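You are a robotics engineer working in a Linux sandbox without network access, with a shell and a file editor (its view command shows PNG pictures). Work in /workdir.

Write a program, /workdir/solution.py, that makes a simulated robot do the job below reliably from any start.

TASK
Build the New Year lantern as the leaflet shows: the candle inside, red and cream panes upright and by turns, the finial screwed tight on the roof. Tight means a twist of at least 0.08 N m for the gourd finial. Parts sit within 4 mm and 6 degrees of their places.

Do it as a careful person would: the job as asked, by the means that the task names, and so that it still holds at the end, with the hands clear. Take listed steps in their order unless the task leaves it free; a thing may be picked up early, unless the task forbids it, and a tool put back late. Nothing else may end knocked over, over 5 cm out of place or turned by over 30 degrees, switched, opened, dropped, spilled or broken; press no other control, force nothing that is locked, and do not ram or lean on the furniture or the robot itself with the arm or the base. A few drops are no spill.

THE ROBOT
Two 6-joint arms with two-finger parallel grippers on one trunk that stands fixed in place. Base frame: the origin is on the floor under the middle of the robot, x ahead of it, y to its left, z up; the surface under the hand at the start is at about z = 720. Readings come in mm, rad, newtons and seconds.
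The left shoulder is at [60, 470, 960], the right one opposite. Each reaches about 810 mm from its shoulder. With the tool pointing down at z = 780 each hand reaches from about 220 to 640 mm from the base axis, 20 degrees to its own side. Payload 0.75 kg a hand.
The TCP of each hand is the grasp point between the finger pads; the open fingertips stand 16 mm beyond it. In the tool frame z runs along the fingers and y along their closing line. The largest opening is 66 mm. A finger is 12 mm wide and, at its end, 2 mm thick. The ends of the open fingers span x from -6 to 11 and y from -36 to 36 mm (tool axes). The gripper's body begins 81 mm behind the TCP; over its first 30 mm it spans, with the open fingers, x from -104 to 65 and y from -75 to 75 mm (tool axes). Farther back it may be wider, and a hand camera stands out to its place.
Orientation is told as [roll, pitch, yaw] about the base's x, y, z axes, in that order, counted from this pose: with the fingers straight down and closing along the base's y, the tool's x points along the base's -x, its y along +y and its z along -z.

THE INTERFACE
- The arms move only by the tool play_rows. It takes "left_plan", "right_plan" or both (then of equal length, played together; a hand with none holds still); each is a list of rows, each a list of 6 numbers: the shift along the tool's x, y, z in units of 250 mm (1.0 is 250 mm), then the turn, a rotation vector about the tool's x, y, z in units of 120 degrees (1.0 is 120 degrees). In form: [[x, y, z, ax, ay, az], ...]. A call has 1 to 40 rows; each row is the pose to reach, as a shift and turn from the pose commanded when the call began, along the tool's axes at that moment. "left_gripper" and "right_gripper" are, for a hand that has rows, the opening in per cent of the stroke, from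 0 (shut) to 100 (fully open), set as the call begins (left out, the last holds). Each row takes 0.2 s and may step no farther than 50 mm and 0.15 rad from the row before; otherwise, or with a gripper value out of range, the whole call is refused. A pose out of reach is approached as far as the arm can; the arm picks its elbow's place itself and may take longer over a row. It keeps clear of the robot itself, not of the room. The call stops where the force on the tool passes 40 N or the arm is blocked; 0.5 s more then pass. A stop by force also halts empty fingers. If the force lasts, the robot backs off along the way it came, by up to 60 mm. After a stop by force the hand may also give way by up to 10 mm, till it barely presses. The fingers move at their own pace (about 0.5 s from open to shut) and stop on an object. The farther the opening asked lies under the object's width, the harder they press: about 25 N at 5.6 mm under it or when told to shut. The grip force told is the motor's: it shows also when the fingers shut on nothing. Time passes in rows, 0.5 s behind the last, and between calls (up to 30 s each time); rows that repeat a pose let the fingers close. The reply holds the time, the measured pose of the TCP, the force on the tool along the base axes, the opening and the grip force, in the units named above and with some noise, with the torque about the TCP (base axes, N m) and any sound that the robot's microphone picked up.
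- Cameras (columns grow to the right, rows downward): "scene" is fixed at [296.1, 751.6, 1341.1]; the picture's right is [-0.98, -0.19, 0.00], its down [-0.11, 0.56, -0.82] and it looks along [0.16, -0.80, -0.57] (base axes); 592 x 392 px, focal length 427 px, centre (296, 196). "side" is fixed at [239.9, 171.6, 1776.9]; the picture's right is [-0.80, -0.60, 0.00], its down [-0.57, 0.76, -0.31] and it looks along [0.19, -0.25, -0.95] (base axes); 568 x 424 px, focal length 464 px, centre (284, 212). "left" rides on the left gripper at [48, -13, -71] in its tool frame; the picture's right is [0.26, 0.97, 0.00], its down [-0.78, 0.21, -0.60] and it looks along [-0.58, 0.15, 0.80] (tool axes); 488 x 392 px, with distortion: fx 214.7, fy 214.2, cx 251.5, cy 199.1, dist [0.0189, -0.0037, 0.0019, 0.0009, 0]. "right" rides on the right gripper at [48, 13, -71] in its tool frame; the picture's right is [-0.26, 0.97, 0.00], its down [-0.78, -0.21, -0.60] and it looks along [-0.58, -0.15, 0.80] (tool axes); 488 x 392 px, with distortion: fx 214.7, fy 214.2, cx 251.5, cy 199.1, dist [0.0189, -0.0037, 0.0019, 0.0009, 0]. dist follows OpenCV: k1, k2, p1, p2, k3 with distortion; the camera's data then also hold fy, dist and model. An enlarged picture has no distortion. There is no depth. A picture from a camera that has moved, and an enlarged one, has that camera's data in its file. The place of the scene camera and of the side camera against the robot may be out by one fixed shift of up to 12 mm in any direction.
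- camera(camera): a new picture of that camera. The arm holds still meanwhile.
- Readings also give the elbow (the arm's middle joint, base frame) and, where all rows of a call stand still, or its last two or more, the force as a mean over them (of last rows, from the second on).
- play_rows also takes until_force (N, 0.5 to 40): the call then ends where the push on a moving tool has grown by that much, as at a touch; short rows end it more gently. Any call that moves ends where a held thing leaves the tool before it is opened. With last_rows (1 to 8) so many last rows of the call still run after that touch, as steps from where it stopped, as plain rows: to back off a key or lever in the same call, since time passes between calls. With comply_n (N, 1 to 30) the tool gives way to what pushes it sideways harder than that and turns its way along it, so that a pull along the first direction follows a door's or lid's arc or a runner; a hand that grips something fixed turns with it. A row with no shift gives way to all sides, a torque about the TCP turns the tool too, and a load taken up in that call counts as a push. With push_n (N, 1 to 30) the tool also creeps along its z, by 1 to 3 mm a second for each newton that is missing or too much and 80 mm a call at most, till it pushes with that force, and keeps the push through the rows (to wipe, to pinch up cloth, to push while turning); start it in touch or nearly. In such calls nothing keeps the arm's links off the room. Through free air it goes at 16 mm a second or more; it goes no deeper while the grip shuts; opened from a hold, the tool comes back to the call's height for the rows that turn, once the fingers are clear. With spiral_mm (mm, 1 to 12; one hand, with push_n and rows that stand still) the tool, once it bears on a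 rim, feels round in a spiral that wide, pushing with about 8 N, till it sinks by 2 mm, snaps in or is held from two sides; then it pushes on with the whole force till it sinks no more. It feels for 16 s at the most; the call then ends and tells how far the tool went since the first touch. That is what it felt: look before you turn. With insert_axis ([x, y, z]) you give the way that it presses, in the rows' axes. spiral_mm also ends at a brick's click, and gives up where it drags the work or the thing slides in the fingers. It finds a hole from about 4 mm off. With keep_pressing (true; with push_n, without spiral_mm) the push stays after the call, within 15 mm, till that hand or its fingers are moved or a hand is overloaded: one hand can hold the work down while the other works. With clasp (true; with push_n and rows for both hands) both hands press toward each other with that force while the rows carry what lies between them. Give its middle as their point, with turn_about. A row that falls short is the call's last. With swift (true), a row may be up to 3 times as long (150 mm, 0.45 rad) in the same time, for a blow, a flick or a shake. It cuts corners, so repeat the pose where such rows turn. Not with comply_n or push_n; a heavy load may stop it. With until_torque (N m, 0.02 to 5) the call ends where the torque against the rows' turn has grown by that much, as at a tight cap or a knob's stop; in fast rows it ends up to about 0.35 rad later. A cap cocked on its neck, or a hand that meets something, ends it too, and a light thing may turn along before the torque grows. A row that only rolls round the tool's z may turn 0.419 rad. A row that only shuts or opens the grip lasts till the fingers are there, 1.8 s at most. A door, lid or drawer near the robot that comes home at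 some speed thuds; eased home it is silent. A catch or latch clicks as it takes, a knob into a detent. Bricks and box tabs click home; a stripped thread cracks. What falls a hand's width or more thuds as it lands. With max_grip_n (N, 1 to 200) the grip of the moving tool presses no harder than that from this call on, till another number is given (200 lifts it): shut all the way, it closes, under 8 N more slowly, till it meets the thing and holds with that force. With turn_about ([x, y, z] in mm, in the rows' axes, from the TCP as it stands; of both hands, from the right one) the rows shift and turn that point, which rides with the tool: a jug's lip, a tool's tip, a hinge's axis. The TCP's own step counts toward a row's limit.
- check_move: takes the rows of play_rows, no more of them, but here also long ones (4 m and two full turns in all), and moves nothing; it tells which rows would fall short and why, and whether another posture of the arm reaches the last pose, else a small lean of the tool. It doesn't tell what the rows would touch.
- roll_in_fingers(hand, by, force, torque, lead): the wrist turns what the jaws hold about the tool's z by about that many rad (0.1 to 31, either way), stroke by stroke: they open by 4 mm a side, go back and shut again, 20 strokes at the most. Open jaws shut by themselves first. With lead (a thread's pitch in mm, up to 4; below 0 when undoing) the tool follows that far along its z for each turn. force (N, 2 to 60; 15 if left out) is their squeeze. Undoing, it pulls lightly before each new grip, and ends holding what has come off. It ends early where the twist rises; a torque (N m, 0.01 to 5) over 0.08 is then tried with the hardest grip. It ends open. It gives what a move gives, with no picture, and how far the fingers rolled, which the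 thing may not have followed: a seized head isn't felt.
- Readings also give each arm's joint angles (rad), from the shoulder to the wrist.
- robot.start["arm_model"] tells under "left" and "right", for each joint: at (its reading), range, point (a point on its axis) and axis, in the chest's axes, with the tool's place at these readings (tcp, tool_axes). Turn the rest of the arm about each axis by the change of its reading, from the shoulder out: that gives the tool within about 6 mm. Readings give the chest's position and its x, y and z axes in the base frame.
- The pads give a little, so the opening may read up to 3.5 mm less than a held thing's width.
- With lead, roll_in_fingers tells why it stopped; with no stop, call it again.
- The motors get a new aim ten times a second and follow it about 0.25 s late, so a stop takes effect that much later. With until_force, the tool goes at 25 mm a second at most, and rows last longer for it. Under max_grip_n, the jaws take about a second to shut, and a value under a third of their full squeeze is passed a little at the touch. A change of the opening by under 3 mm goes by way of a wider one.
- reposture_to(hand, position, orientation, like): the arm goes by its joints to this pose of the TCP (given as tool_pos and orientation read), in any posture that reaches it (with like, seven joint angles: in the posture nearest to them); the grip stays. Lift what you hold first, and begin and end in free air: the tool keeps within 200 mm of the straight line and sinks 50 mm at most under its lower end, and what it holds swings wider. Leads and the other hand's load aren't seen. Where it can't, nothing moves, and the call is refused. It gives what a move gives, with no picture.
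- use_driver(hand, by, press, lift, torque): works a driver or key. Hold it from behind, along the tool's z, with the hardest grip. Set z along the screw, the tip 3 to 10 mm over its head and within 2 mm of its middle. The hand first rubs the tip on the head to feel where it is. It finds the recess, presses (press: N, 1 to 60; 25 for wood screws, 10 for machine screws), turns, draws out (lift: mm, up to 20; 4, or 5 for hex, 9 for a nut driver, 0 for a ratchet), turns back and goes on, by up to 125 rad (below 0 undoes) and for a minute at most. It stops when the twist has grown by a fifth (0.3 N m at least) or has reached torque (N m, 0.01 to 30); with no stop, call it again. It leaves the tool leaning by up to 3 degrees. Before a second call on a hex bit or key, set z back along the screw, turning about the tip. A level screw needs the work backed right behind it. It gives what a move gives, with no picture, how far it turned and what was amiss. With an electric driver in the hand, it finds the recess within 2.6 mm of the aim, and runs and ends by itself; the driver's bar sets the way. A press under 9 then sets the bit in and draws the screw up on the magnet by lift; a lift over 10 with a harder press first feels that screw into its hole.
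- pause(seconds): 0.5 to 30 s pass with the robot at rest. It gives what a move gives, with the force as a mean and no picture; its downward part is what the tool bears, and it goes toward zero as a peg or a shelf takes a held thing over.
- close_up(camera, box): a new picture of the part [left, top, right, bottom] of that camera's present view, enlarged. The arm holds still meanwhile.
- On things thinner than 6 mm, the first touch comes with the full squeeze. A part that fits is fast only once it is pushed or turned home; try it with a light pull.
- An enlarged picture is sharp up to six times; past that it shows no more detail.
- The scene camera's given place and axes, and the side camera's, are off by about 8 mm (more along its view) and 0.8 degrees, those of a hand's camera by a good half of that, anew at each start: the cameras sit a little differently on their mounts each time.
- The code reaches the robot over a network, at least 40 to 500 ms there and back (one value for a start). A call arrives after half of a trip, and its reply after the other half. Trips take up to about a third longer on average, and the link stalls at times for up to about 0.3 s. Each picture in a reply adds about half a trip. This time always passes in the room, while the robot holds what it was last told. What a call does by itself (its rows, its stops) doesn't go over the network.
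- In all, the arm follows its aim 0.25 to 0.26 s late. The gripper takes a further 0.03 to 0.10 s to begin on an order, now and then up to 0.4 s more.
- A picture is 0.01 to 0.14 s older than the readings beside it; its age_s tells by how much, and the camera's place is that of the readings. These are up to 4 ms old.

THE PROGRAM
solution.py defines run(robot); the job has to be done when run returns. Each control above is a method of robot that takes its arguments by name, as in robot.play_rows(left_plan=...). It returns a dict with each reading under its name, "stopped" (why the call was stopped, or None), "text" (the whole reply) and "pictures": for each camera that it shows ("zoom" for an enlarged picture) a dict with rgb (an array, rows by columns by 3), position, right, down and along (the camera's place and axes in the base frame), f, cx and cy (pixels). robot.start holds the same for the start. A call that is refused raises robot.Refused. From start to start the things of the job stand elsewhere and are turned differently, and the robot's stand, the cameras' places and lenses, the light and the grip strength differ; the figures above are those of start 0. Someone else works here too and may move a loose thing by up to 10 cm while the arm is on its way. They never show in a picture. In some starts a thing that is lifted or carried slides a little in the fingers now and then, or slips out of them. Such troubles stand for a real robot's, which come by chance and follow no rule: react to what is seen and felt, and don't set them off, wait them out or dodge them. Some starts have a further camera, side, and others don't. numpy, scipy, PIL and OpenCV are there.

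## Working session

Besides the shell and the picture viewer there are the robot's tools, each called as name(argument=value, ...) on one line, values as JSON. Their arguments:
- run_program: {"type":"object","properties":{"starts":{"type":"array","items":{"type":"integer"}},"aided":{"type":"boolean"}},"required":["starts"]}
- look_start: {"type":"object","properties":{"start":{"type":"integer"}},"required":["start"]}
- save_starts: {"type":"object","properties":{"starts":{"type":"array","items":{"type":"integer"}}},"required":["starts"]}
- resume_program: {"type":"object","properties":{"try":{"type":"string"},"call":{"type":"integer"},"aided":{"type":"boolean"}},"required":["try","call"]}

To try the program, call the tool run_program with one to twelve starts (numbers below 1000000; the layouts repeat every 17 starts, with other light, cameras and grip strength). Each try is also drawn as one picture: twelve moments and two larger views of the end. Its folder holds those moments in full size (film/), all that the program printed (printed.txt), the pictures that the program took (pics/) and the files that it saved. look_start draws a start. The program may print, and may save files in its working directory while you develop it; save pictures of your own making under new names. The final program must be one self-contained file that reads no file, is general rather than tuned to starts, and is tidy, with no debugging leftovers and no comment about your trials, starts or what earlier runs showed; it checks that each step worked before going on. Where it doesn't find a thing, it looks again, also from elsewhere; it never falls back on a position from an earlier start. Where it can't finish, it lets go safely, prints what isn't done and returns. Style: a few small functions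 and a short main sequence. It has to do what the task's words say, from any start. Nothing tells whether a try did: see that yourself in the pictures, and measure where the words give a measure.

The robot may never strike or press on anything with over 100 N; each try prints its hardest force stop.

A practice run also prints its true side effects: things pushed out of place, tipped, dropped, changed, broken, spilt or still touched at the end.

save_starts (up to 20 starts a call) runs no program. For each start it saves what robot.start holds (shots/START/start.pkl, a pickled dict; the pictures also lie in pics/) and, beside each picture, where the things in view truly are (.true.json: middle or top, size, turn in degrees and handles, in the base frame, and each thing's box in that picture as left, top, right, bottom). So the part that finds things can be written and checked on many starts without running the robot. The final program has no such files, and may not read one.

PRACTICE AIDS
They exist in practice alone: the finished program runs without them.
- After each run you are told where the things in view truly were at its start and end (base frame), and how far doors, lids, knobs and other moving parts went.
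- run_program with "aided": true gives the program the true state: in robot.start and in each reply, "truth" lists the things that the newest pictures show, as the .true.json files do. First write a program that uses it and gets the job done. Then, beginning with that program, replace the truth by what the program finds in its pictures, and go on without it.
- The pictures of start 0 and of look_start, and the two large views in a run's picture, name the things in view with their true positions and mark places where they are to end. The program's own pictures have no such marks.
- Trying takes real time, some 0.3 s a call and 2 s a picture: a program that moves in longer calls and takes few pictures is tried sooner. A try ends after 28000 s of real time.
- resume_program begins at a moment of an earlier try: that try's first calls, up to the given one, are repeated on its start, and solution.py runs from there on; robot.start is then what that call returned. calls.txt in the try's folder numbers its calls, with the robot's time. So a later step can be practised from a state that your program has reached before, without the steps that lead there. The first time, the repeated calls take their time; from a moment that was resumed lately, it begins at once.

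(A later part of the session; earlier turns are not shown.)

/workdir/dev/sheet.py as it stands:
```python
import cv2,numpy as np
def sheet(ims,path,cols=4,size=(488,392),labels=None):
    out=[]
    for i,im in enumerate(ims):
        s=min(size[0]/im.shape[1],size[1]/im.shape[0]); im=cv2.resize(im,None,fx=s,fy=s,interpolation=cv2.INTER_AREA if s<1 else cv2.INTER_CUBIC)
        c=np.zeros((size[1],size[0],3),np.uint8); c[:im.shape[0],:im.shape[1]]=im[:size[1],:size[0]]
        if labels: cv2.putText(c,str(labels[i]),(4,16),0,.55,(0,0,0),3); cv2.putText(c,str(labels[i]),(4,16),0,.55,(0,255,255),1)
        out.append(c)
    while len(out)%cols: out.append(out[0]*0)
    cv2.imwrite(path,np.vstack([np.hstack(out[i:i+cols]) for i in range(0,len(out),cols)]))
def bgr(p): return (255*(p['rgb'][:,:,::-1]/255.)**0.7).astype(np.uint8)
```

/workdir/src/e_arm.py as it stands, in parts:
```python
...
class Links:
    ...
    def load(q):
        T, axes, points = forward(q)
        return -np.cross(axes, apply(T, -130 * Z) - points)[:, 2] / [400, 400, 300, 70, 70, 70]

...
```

```bash
cd /workdir; cat src/e_arm.py; cat dev/build.py; cat dev/core.py
```

```text
# ---------------------------------------------------------------- the arms

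UPPER, FORE, HAND = 305.9, 300.0, 200.0
DOWN = turned(np.pi, Y)


def forward(q):
    """The tool's pose in the shoulder's axes, and each joint's axis and a point on it."""
    R, point, axes, points = np.eye(3), np.zeros(3), [], []
    for angle, axis, link in zip(q, (Z, Y, Y, Z, Y, Z), (0, UPPER, FORE, 0, HAND, 0)):
        axes.append(R @ axis)
        points.append(point)
        R = R @ spin(angle * axis)
        point = point + link * R[:, 2]
    return pose(point, R), np.array(axes), np.array(points)


def inverse(T):
    """The joint angles, elbow up, for a tool pose in the shoulder's axes."""
    wrist = T[:3, 3] - HAND * T[:3, 2]
    bend = np.arccos(np.clip((wrist @ wrist - UPPER ** 2 - FORE ** 2) / (2 * UPPER * FORE), -1, 1))
    rise = np.arctan2(length(wrist[:2]), wrist[2]) - np.arctan2(FORE * np.sin(bend), UPPER + FORE * np.cos(bend))
    M = (spin(heading(wrist) * Z) @ spin((rise + bend) * Y)).T @ T[:3, :3]
    way = 1 if M[0, 2] >= 0 else -1
    return np.array([heading(wrist), rise, bend, np.arctan2(way * M[1, 2], way * M[0, 2]),
                     way * np.arccos(np.clip(M[2, 2], -1, 1)), np.arctan2(way * M[2, 1], -way * M[2, 0])])


def strain(q):
    """0 for an easy posture, growing toward the limits of the joints, infinite beyond them."""
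    if not (0.5 < q[2] < 2.6 and abs(q[3]) < 1.3 and 0.15 < q[4] < 2.08 and abs(q[5]) < 2.7):
        return np.inf
    return 4 * max(0.85 - q[2], 0) + 2 * max(0.5 - q[4], 0) + 0.2 * abs(q[3]) + 0.2 * abs(q[5])


def eased(n):
    t = np.arange(1, n + 1) / n
    return t * t * (3 - 2 * t)


class Links:
    """The arm from shoulder to tool, with the errors of its joints: offsets, and sag under its weight."""

    def __init__(self, known, stand):
        self.stand, self.slot = stand, known.enrol(self, 12)
        self.errors, self.read = np.zeros(12), np.zeros(6)
        known.P[self.slot, self.slot] = np.diag(np.repeat([0.03, 0.008], 6) ** 2)

    def absorb(self, step):
        self.errors += step

    @staticmethod
    def load(q):
        T, axes, points = forward(q)
        return -np.cross(axes, apply(T, -130 * Z) - points)[:, 2] / [400, 400, 300, 70, 70, 70]

    def true(self, read):
        return read + self.errors[:6] + self.errors[6:] * self.load(read)

    def reading(self, q):
        return q - self.errors[:6] - self.errors[6:] * self.load(q - self.errors[:6])

    def locate(self):
        (S, J), (T, axes, points) = self.stand.locate(), forward(self.true(self.read))
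        joints = np.vstack([(np.cross(axes, T[:3, 3] - points) @ T[:3, :3]).T, (axes @ T[:3, :3]).T])
        J = adjoint(inv(T)) @ J
        J[:, self.slot] = np.c_[joints, joints * self.load(self.read)]
        return S @ T, J

    @property
    def pose(self):
        return self.stand.pose @ forward(self.true(self.read))[0]


class Arm:
    """Brings the true tool to a pose, leading each soft joint by what its friction holds it back."""
    SLOP = doubt(0.45, 0.12)
    HEAVY = np.array([0, 1, 1, 0, 0, 0])

    def __init__(self, robot, known, side):
        self.robot, self.known, self.side, self.held = robot, known, side, None
        self.sign = 1 if side == 'left' else -1
        self.shoulder = pose(robot.start['chest position'] + np.array(robot.start['arm_model'][side]['point'][1]))
        self.links = Links(known, Frame(known, None, self.shoulder, doubt(1.0, 0.2)))
        self.hand = Frame(known, self.links, pose(), self.SLOP)
        self.take(robot.start)
        self.mount = inv(self.told) @ View(robot.start['pictures'][side], side).told
        self.camera = Frame(known, self.hand, self.mount, doubt(4.0, 0.5))
        self.sag, self.play = np.array([0, 20.2, 6.8, 3.3, 3.3, 0]) / 1e3, np.array([2.5, 16, 7, 3, 3.5, 3]) / 1e3
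        self.command = self.told

    def take(self, reply):
        self.reply, self.width = reply, reply[self.side + '_grip_width']
        turn = Rotation.from_euler('xyz', reply[self.side + '_orientation']).as_matrix()
        self.told = pose(reply[self.side + '_tool_pos'], turn) @ DOWN
        self.note(self.told)

    def note(self, told):
        """Takes in the tool's pose as read; the slop wanders the more, the farther the tool has gone."""
        before, self.links.read = self.links.pose, inverse(inv(self.shoulder) @ told)
        gone = between(before, self.links.pose)
        keep = np.exp(-(length(gone[:3]) + 200 * length(gone[3:])) / 250)
        self.hand.T = nudge(keep * between(pose(), self.hand.T))
        self.known.P[self.hand.slot] *= keep
        self.known.P[:, self.hand.slot] *= keep
        self.hand.blur(self.SLOP * np.sqrt(1 - keep ** 2))

    @property
    def pose(self):
        return self.hand.pose

    def joints(self, T):
        return inverse(inv(self.links.stand.T) @ T @ inv(self.hand.T))

    def tool(self, q):
        return self.links.stand.T @ forward(q)[0] @ self.hand.T

    def radial(self, point, tilt=0.0, turn=0.0):
        """The tool at a point, its fingers leaning away from the shoulder by tilt."""
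        return pose(point) @ turned(heading(point - self.shoulder[:3, 3]) + turn) @ turned(np.pi - tilt, Y)

    def shape(self, opening=None, case=True):
        return gripper_shape(round(self.width if opening is None else opening), -self.sign * case)

    def anchor(self):
        """Makes the commanded pose known again, which rows count from."""
        self.command = self.shoulder @ forward(self.links.read - self.sag * Links.load(self.links.read))[0]
        angles = Rotation.from_matrix((self.command @ inv(DOWN))[:3, :3]).as_euler('xyz')
        self.take(self.robot.reposture_to(hand=self.side, position=self.command[:3, 3].tolist(), orientation=angles.tolist(),
                                          like=list(self.reply[self.side + '_joint angles'])))

    def send(self, commands, opening=None, **options):
        """Plays commanded poses as rows; tells why the robot stopped, if it did."""
        steps, last = [], self.command
        for T in commands:
            gone = between(last, T)
            n = 1 + int(max(length(gone[:3]) / 46, length(gone[3:]) / 0.14))
            steps += [last @ nudge(gone * (i + 1) / n) for i in range(n)]
            last = T
        if opening is not None:
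            options[self.side + '_gripper'] = float(np.clip(opening / 0.66, 0, 100))
        while steps:
            rows = [between(self.command, T) for T in steps[:40]]
            rows = rows[:next((i for i, row in enumerate(rows) if length(row[3:]) > 2.8), 40)]
            plan = (np.array(rows) / np.repeat([250, 120 * DEG], 3)).tolist()
            self.take(self.robot.play_rows(**{self.side + '_plan': plan}, **options))
            if self.reply['stopped']:
                self.command = self.told
                return self.reply['stopped']
            self.command, steps = steps[len(rows) - 1], steps[len(rows):]

    def follow(self, path, opening=None, free=True, **options):
        """Goes through these true joint angles, one a row. In free air it learns the joints' lag.

        A joint is led while it moves and let go at the end, or it would creep on.
        """
        last, way, commands = self.links.read, np.zeros(6), []
        for q in path:
            q, load = self.links.reading(q), Links.load(q)
            moving = np.abs(q - last) > 5e-4
            way, last = np.where(moving, np.sign(q - last), way), np.where(moving, q, last)
            rest = q - self.sag * load
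            commands.append(rest + way * self.play * np.where(self.HEAVY, load, 1))
        commands += [commands[-1], rest] if free else []
        stopped = self.send([self.shoulder @ forward(q)[0] for q in commands], opening, **options)
        if free and not stopped:
            miss = 0.6 * np.clip(self.links.read - q, -0.005, 0.005) * abs(way) * self.HEAVY
            self.sag += 0.5 * miss
            self.play = np.maximum(self.play - 0.5 * way * miss, 0.001)
        return stopped

    def line(self, A, B, step=25.0):
        gone = between(A, B)
        n = 2 + int(1.5 * max(length(gone[:3]), 300 * length(gone[3:])) / step)
        return [self.joints(A @ nudge(gone * t)) for t in eased(n)]

    def arc(self, A, B, step=40.0):
        a, b = self.joints(A), self.joints(B)
        n = 2 + int(1.5 * np.abs((b - a) * [550, 550, 400, 250, 300, 300]).max() / step)
        return [a + (b - a) * t for t in eased(n)]

    def glide(self, T, step=10.0, **options):
        return self.follow(self.line(self.pose, T, step), **options)

    def grip(self, opening, **options):
        return self.send([self.command] * 3, opening, **options)
"""build.py [extra dev files...] -> solution.py (src/*.py in order, then extras)"""
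import sys,glob
parts=sorted(glob.glob('/workdir/src/*.py'))+sys.argv[1:]
open('/workdir/solution.py','w').write(''.join(open(p).read() for p in parts))
import pickle,time,sys
exec(open('/workdir/src/a_geometry.py').read()); exec(open('/workdir/src/c_vision.py').read())
from scipy.spatial import cKDTree
from sheet import *
np.set_printoptions(precision=2,suppress=True,linewidth=200)
def draw(pic,view,items,scale=1,rad=9):
    im=cv2.resize(bgr(pic),None,fx=scale,fy=scale,interpolation=cv2.INTER_CUBIC)
    for n,(shape,T,bl) in enumerate(items):
        for p in (Outline(view,shape,T,bl).uv+.5)*scale-.5:
            cv2.circle(im,(int(p[0]*16),int(p[1]*16)),rad,[(0,255,0),(255,255,0),(255,0,255),(255,80,0)][n%4],-1,cv2.LINE_AA,4)
    return im
def cov(a,b): return np.diag(np.r_[np.ones(3)*a,np.ones(3)*b*DEG]**2)
def bundle(make,g,free,obs,sched=((6,4),(5,4),(4,3),(4,3),(3,3),(3,2),(2,2),(2,2),(2,2),(2,2)),hold=0.3):
    """obs: dicts view,T,prior,spread,bl,(kw)"""
    g=dict(g); key=lambda r:np.c_[r[:,:3],np.abs(r[:,3:6])*5,(r[:,6:9]+r[:,9:12])*3]
    for reaches in sched:
        A=np.eye(len(free))*hold; b=np.zeros(len(free)); sc=[]; cache={}
        for o in obs:
            kw=o.get('kw',{}); ck=str(kw)
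            if ck not in cache:
                S=make(**g,**kw); tree0=cKDTree(S.rows[:,:3]); D=[]
                for k in free:
                    r2=make(**dict(g,**{k:g[k]+0.01}),**kw).rows
                    d=(r2[cKDTree(key(r2)).query(key(S.rows))[1],:3]-S.rows[:,:3])/0.01
                    d-=S.rows[:,3:6]*(d*S.rows[:,3:6]).sum(1,keepdims=True); d[np.abs(d).max(1)>4]=0; D.append(d)
                cache[ck]=S,tree0,np.array(D)
            S,tree0,D=cache[ck]; v=o['view']; bl=o.get('bl',())
            T,s,_=fit(v,S,o['T'],o['prior'],o['spread'],bl,reaches); o['T']=T; o['score']=s; sc.append(s)
            line=Outline(v,S,T,bl)
            if line.amount<20: continue
            off,clear=edges_near(v,line,reaches[-1]); w=reaches[-1]*.45
            pull=np.c_[line.normal*v.f,-(line.normal*(line.uv-v.centre)).sum(1)]/line.points[:,2:]@T[:3,:3]
            J=np.c_[pull,np.cross(line.local,pull)]
            vote=clear*np.exp(-.5*(off/w)**2); tot=vote.sum(1); q=line.weight*tot/(tot+.15)/3; res=(vote*off).sum(1)/(tot+1e-9)
            K=(D[:,tree0.query(line.local)[1]]*pull).sum(2).T
            W=np.linalg.inv(o['spread']); Hi=np.linalg.inv((J.T*q)@J+W); JK=(J.T*q)@K
            A+=(K.T*q)@K-JK.T@Hi@JK; b+=(K.T*q)@res-JK.T@Hi@((J.T*q)@res-W@between(o['prior'],T))
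        for k,d in zip(free,np.linalg.solve(A,b)): g[k]+=float(np.clip(d*1.2,-2,2))
    print('score',np.round(sc,2),{k:round(float(g[k]),2) for k in g})
    return g
```

```bash
cd /workdir; cat dev/sheet.py dev/x_motion.py; ls runs runs/007_start0 runs/007_start0/pics | head -70; cat shots/7/pics/000_side.true.json | head -c 2500
```

```text
import cv2,numpy as np
def sheet(ims,path,cols=4,size=(488,392),labels=None):
    out=[]
    for i,im in enumerate(ims):
        s=min(size[0]/im.shape[1],size[1]/im.shape[0]); im=cv2.resize(im,None,fx=s,fy=s,interpolation=cv2.INTER_AREA if s<1 else cv2.INTER_CUBIC)
        c=np.zeros((size[1],size[0],3),np.uint8); c[:im.shape[0],:im.shape[1]]=im[:size[1],:size[0]]
        if labels: cv2.putText(c,str(labels[i]),(4,16),0,.55,(0,0,0),3); cv2.putText(c,str(labels[i]),(4,16),0,.55,(0,255,255),1)
        out.append(c)
    while len(out)%cols: out.append(out[0]*0)
    cv2.imwrite(path,np.vstack([np.hstack(out[i:i+cols]) for i in range(0,len(out),cols)]))
def bgr(p): return (255*(p['rgb'][:,:,::-1]/255.)**0.7).astype(np.uint8)

import pickle,time
np.set_printoptions(precision=2,suppress=True,linewidth=200)
def run(robot):
    T00=time.time()
    known=Filter(); arms=[Arm(robot,known,s) for s in ('left','right')]; D=[]; P=[]
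    rng=np.random.default_rng(1)
    def log(a,T,tag):
        q=a.links.read.copy(); c=inverse(inv(a.shoulder)@a.command); e=between(T,a.pose)
        D.append(dict(side=a.side,tag=tag,q=q,c=c,want=a.joints(T),t=a.reply['clock'],sag=a.sag.copy(),play=a.play.copy()))
        print(a.side,tag,a.reply['clock'],'err',e[:3],e[3:]/DEG,'miss',(q-a.joints(T))*1e3,a.reply['stopped'] or '')
    def shot(a,box=(0,0,488,392)):
        r=robot.close_up(camera=a.side,box=list(box)); P.append(dict(side=a.side,pic=r['pictures']['zoom'],truth=r.get('truth'),mount=a.mount))
    for a in arms:
        T=a.pose; a.anchor(); log(a,T,'anchor'); 
        for p,tilt in (((330,330*a.sign,980),25),((480,340*a.sign,960),25),((330,150*a.sign,980),30),((230,200*a.sign,960),10)):
            T=a.radial(np.array(p,float),tilt*DEG); t=time.time(); a.follow(a.arc(a.pose,T)); log(a,T,'arc'); shot(a); print(time.time()-t)
        if MOTION:
          for p in ((310,-60,900),):
            T0=a.radial(np.array(p,float),(25 if a.sign>0 else 0)*DEG); a.follow(a.arc(a.pose,raised(T0,30))); log(a,raised(T0,30),'arc')
            a.glide(T0); log(a,T0,'down')
            for k in range(3):
                T=pose(rng.normal(0,1.5,3))@T0
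                for j in range(2): a.glide(T); log(a,T,'small%d'%j)
                robot.pause(seconds=1.0); a.take(robot.pause(seconds=0.5)); log(a,T,'wait')
                T=raised(T,-6); a.glide(T,2); log(a,T,'-6')
                T=raised(T,26); a.glide(T); log(a,T,'+26')
                T=raised(T,-20); a.glide(T); log(a,T,'-20')
          a.follow(a.arc(a.pose,a.radial(np.array([250,330*a.sign,980.]))))
    print('real',T00,time.time())
    pickle.dump((D,P),open('log.pkl','wb'))
MOTION=True
runs:
002_start0
003_start14
003_start2
004_start2
005_start5
006_start5
007_start0
008_start13
008_start4
008_start7
009_start7

runs/007_start0:
calls.txt
film
film.png
log.pkl
pics
printed.txt
solution.py

runs/007_start0/pics:
000_left.json
000_left.png
000_right.json
000_right.png
000_scene.json
000_scene.png
000_side.json
000_side.png
004_zoom.json
004_zoom.png
006_zoom.json
006_zoom.png
009_zoom.json
009_zoom.png
011_zoom.json
011_zoom.png
085_zoom.json
085_zoom.png
088_zoom.json
088_zoom.png
090_zoom.json
090_zoom.png
092_zoom.json
092_zoom.png
{"time_s": 0.0, "things": [{"name": "lantern base", "centre": [339.0, 9.0, 739.0], "size": [172.0, 149.0, 38.0], "yaw": -38.0, "tilt": 0, "foot_top_z": [720.0, 758.0], "box": [232, 149, 287, 199]}, {"name": "lantern post", "centre": [450.0, 415.0, 798.0], "size": [13.0, 13.0, 144.0], "yaw": -90.0, "tilt": 0, "foot_top_z": [726.0, 870.0], "box": [349, 59, 359, 83]}, {"name": "lantern post", "centre": [450.0, 375.0, 798.0], "size": [13.0, 13.0, 144.0], "yaw": -90.0, "tilt": 0, "foot_top_z": [726.0, 870.0], "box": [344, 70, 352, 93]}, {"name": "lantern post", "centre": [450.0, 335.0, 798.0], "size": [13.0, 13.0, 144.0], "yaw": -90.0, "tilt": 0, "foot_top_z": [726.0, 870.0], "box": [338, 82, 346, 103]}, {"name": "lantern post", "centre":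 [450.0, 295.0, 798.0], "size": [13.0, 13.0, 144.0], "yaw": -90.0, "tilt": 0, "foot_top_z": [726.0, 870.0], "box": [332, 93, 340, 114]}, {"name": "lantern post", "centre": [450.0, 255.0, 798.0], "size": [13.0, 13.0, 144.0], "yaw": -90.0, "tilt": 0, "foot_top_z": [726.0, 870.0], "box": [326, 105, 334, 125]}, {"name": "lantern post", "centre": [450.0, 215.0, 798.0], "size": [13.0, 13.0, 144.0], "yaw": -90.0, "tilt": 0, "foot_top_z": [726.0, 870.0], "box": [319, 117, 327, 135]}, {"name": "lantern crown", "centre": [664.0, 374.0, 741.0], "size": [186.0, 164.0, 18.0], "yaw": 82.0, "tilt": 2, "foot_top_z": [729.0, 753.0], "box": [376, 95, 434, 147]}, {"name": "battery candle", "centre": [520.0, 220.0, 761.0], "size": [38.0, 38.0, 73.0], "yaw": -90.0, "tilt": 0, "foot_top_z": [725.0, 798.0], "box": [335, 132, 350, 150]}, {"name": "red lantern pane", "centre": [442.0, -233.0, 787.0], "size": [50.0, 5.0, 124.0], "yaw": -90.0, "tilt": 3, "foot_top_z": [725.0, 849.0], "box": [241, 250, 256, 267]}, {"name": "cream lantern pane", "centre": [442.0, -397.0, 787.0], "size": [50.0, 5.0, 124.0], "yaw": -90.0, "tilt": 3, "foot_top_z": [725.0, 849.0], "box": [211, 300, 230, 321]}, {"name": "red lantern pane", "centre": [442.0, -315.0, 787.0], "size": [50.0, 5.0, 124.0], "yaw": -90.0, "tilt": 3, "foot_top_z": [725.0, 849.0], "box": [226, 276, 243, 293]}, {"name": "cream lantern pane", "centre": [495.0, -233.0, 787.0], "size": [50.0, 5.0, 124.0], "yaw": -90.0, "tilt": 3, "foot_top_z": [725.0, 849.0], "box": [258, 258, 272, 275]}, {"name": "red lantern pane", "centre": [495.0, -397.0, 787.0], "size": [50.0, 5.0, 124.0], "yaw": -90.0, "tilt": 3, "foot_top_z": [725.0, 849.0], "box": [229, 309, 245, 330]}, {"name": "cream lantern pane", "centre": [495.0
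```

View /workdir/start0/pics/000_scene.png

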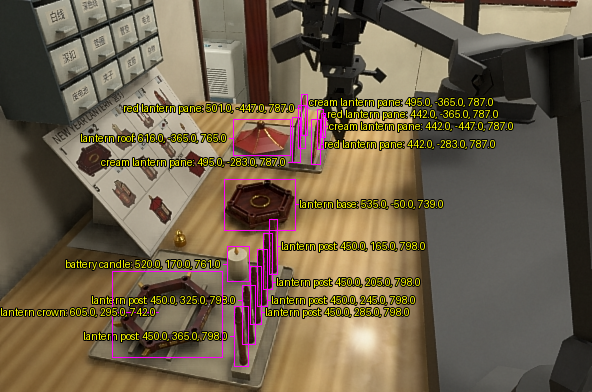

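```bash
cd /workdir/dev; cat > /tmp/s.py <<'E'
import sys; sys.path.insert(0,'/workdir/dev')
import pickle
from sheet import *
ims=[];lab=[]
for r in '007_start0','008_start7':
    D,P=pickle.load(open(f'/workdir/runs/{r}/log.pkl','rb'))
    for i,p in enumerate(P): ims.append(bgr(p['pic'])); lab.append(f"{r} {i} {p['side']}"); print(p['pic']['rgb'].shape,p['pic']['f'])
sheet(ims,'/workdir/tmp/sv.png',4,labels=lab)
E
python3 /tmp/s.py | sort | uniq -c
```

```text
     16 (392, 488, 3) 216.7
```

View /workdir/tmp/sv.png

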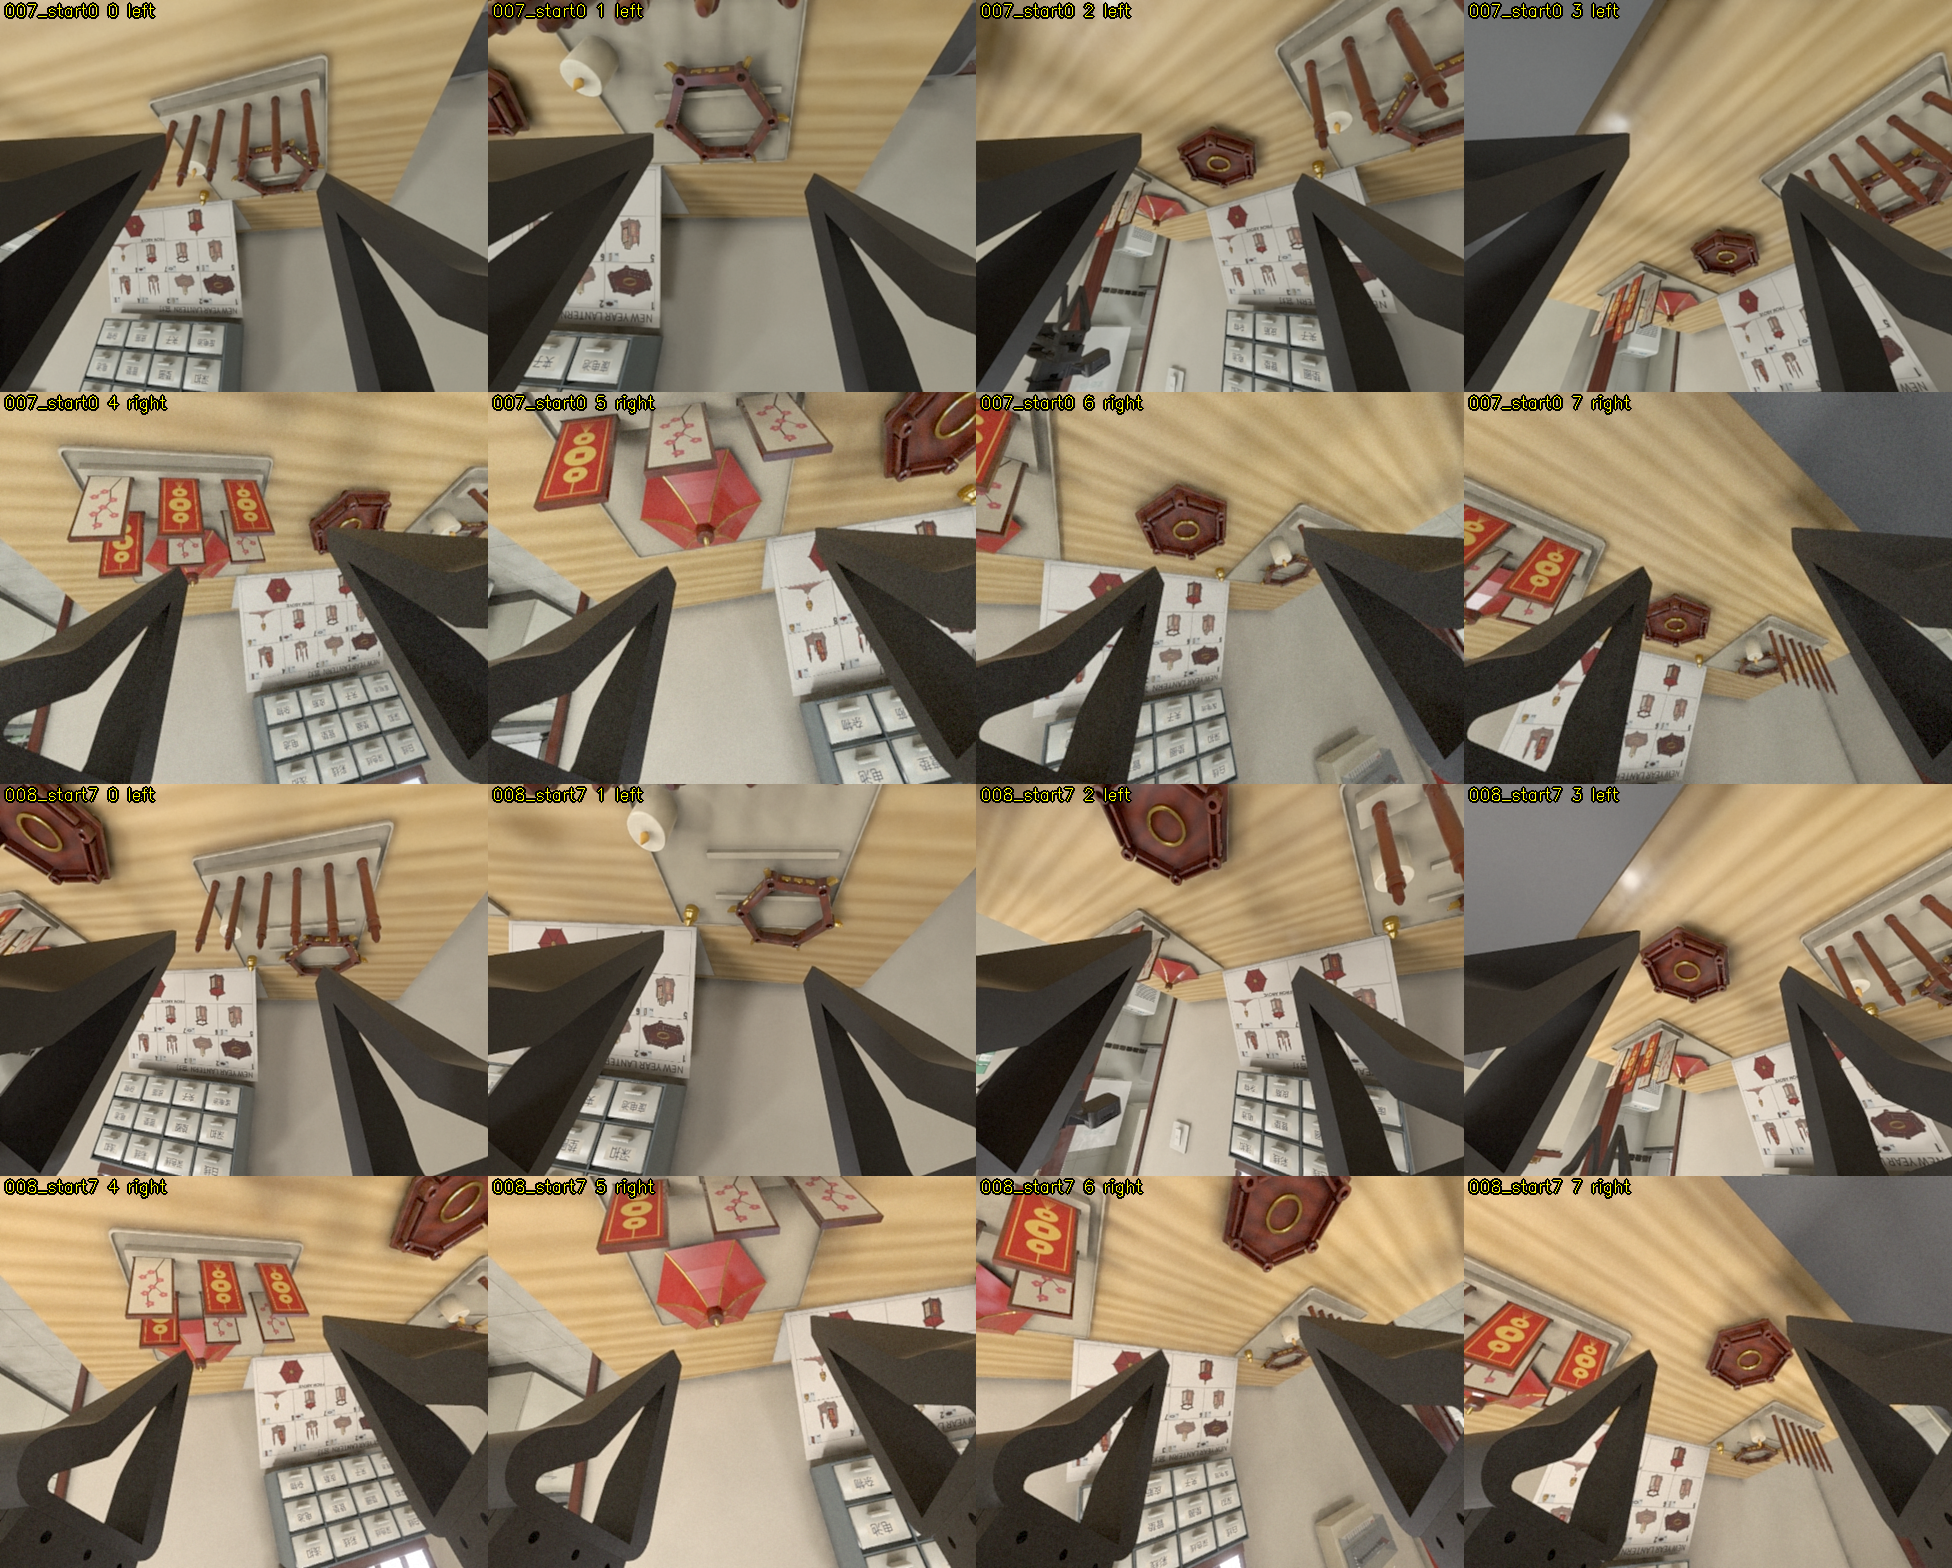

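```bash
cd /workdir; ls runs/006_start5/pics | head -30 | tr '\n' ' '; echo; for f in $(ls runs/006_start5/pics/*zoom.json | head -3); do cat $f; echo; done; grep close_up runs/006_start5/calls.txt | head -5; cat runs/007_start0/pics/004_zoom.json; echo; cat runs/007_start0/pics/000_left.json; echo; cat runs/007_start0/printed.txt | head -20; python3 - <<'E'
import pickle
D,P=pickle.load(open('/workdir/runs/008_start7/log.pkl','rb'))
print(P[0].keys(), {k:v for k,v in P[0]['pic'].items() if k!='rgb'}); print(P[0]['truth'][:2] if isinstance(P[0]['truth'],list) else P[0]['truth'])
s=pickle.load(open('/workdir/shots/7/start.pkl','rb')); print(s.keys())
E
```

```text
000_left.json 000_left.png 000_right.json 000_right.png 000_scene.json 000_scene.png 000_side.json 000_side.png 002_zoom.json 002_zoom.png 003_zoom.json 003_zoom.png 004_zoom.json 004_zoom.png 005_zoom.json 005_zoom.png 008_zoom.json 008_zoom.png 009_zoom.json 009_zoom.png 010_zoom.json 010_zoom.png 011_zoom.json 011_zoom.png 013_zoom.json 013_zoom.png 014_zoom.json 014_zoom.png 015_zoom.json 015_zoom.png 
{"position": [235.7, 345.6, 1071.0], "right": [0.2992, 0.9542, -0.0059], "down": [0.7687, -0.2374, 0.5939], "along": [0.5652, -0.1823, -0.8045], "f": 216.7, "cx": 251.6, "cy": 199.8, "age_s": 0.027}
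{"position": [235.6, 345.7, 1070.9], "right": [0.2992, 0.9542, -0.0059], "down": [0.7689, -0.2374, 0.5937], "along": [0.565, -0.1822, -0.8047], "f": 552.7, "cx": 235.3, "cy": 255.4, "age_s": 0.047}
{"position": [233.0, 554.5, 1667.1], "right": [-0.9397, -0.342, 0.0], "down": [-0.2851, 0.7835, -0.5522], "along": [0.1888, -0.5189, -0.8337], "f": 1457.5, "cx": 228.5, "cy": -149.1, "age_s": 0.101}
2 2.7 s close_up
3 3.2 s close_up
4 3.7 s close_up
5 4.2 s close_up
7 6.4 s close_up
{"position": [258.1, 353.2, 1021.8], "right": [0.2434, 0.9642, -0.1054], "down": [0.4949, -0.03, 0.8685], "along": [0.8342, -0.2635, -0.4844], "f": 216.7, "cx": 251.6, "cy": 199.8, "age_s": 0.118}
{"position": [296.0, 74.6, 1101.2], "right": [-0.2583, 0.966, 0.0119], "down": [0.7802, 0.2013, 0.5923], "along": [0.5697, 0.1623, -0.8057], "f": 214.7, "cx": 251.5, "cy": 199.1, "fy": 214.2, "dist": [0.0189, -0.0037, 0.0019, 0.0009, 0], "model": "radial", "age_s": 0.096}
left anchor 0.8 err [-0.12 -0.02  2.1 ] [-0.29  0.17  0.  ] lag [-0.07  4.55 -0.2   0.57  1.45  0.02] 
clock: 0.8
left_tool_pos: [343.4, 88.3, 1028.0]
left_orientation: [0.016, 0.012, 0.0]
left_ft_force: [-0.6, 0.4, 3.4]
left_wrist_torque: [-0.03, -0.06, -0.01]
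left_grip_width: 65.9
left_finger_force: 
left arc 5.7 err [ 2.27 -0.07  1.48] [0.03 0.08 0.44] lag [-2.77 24.46 -1.08 -0.95  2.94  0.58] 
11.600645065307617
left arc 9.0 err [ 4.44 -0.31  5.54] [-0.23  1.05 -0.12] lag [-5.84 -0.35 15.28  1.6   5.33 -1.24] 
7.075398683547974
left arc 12.7 err [ 2.62 -0.7   3.1 ] [ 0.4   0.49 -0.21] lag [ 4.6  32.03  0.84 -5.76  3.56  5.26] 
8.086466312408447
left arc 14.8 err [-0.54 -0.77 -2.44] [ 0.04 -0.03 -0.12] lag [ 2.32 28.59 -4.91 -1.47 -1.73  0.38] 
4.3979713916778564
left arc 18.1 err [1.79 0.63 3.58] [-0.02  0.71 -0.05] lag [ 3.68  4.67 10.26 -0.45 11.38  0.7 ] 
left down 20.0 err [ 2.76 -0.31  0.92] [ 0.04  0.48 -0.15] lag [ 3.32  0.66 -1.45 -1.26 14.31  0.37] 
left small0 21.2 err [-0.19  1.59  1.52] [-0.07 -0.21 -0.15] lag [-2.37 32.89 12.58  0.82  6.18 -0.17] 
left small1 22.5 err [ 0.57 -0.33  0.61] [ 0.04  0.31 -0.15] lag [ 3.54 35.45  9.92 -1.35  2.05 -0.65] 
dict_keys(['side', 'pic', 'truth', 'mount']) {'position': array([ 259.7,  352.7, 1023.9]), 'right': array([ 0.2396,  0.9646, -0.1099]), 'down': array([ 0.4964, -0.0245,  0.8677]), 'along': array([ 0.8344, -0.2625, -0.4848]), 'f': 216.7, 'cx': 251.6, 'cy': 199.8, 'age_s': 0.024}
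[{'name': 'lantern base', 'centre': [339.0, 9.0, 739.0], 'size': [172.0, 149.0, 38.0], 'yaw': -38.0, 'tilt': 0, 'foot_top_z': [720.0, 758.0]}, {'name': 'lantern post', 'centre': [450.0, 415.0, 798.0], 'size': [13.0, 13.0, 144.0], 'yaw': -90.0, 'tilt': 0, 'foot_top_z': [726.0, 870.0]}]
dict_keys(['stopped', 'text', 'clock', 'left_tool_pos', 'left_orientation', 'left_ft_force', 'left_wrist_torque', 'left_grip_width', 'left_finger_force', 'left_joint angles', 'left_elbow', 'right_tool_pos', 'right_orientation', 'right_ft_force', 'right_wrist_torque', 'right_grip_width', 'right_finger_force', 'right_joint angles', 'right_elbow', 'chest position', 'chest axes', 'pictures', 'arm_model'])
```

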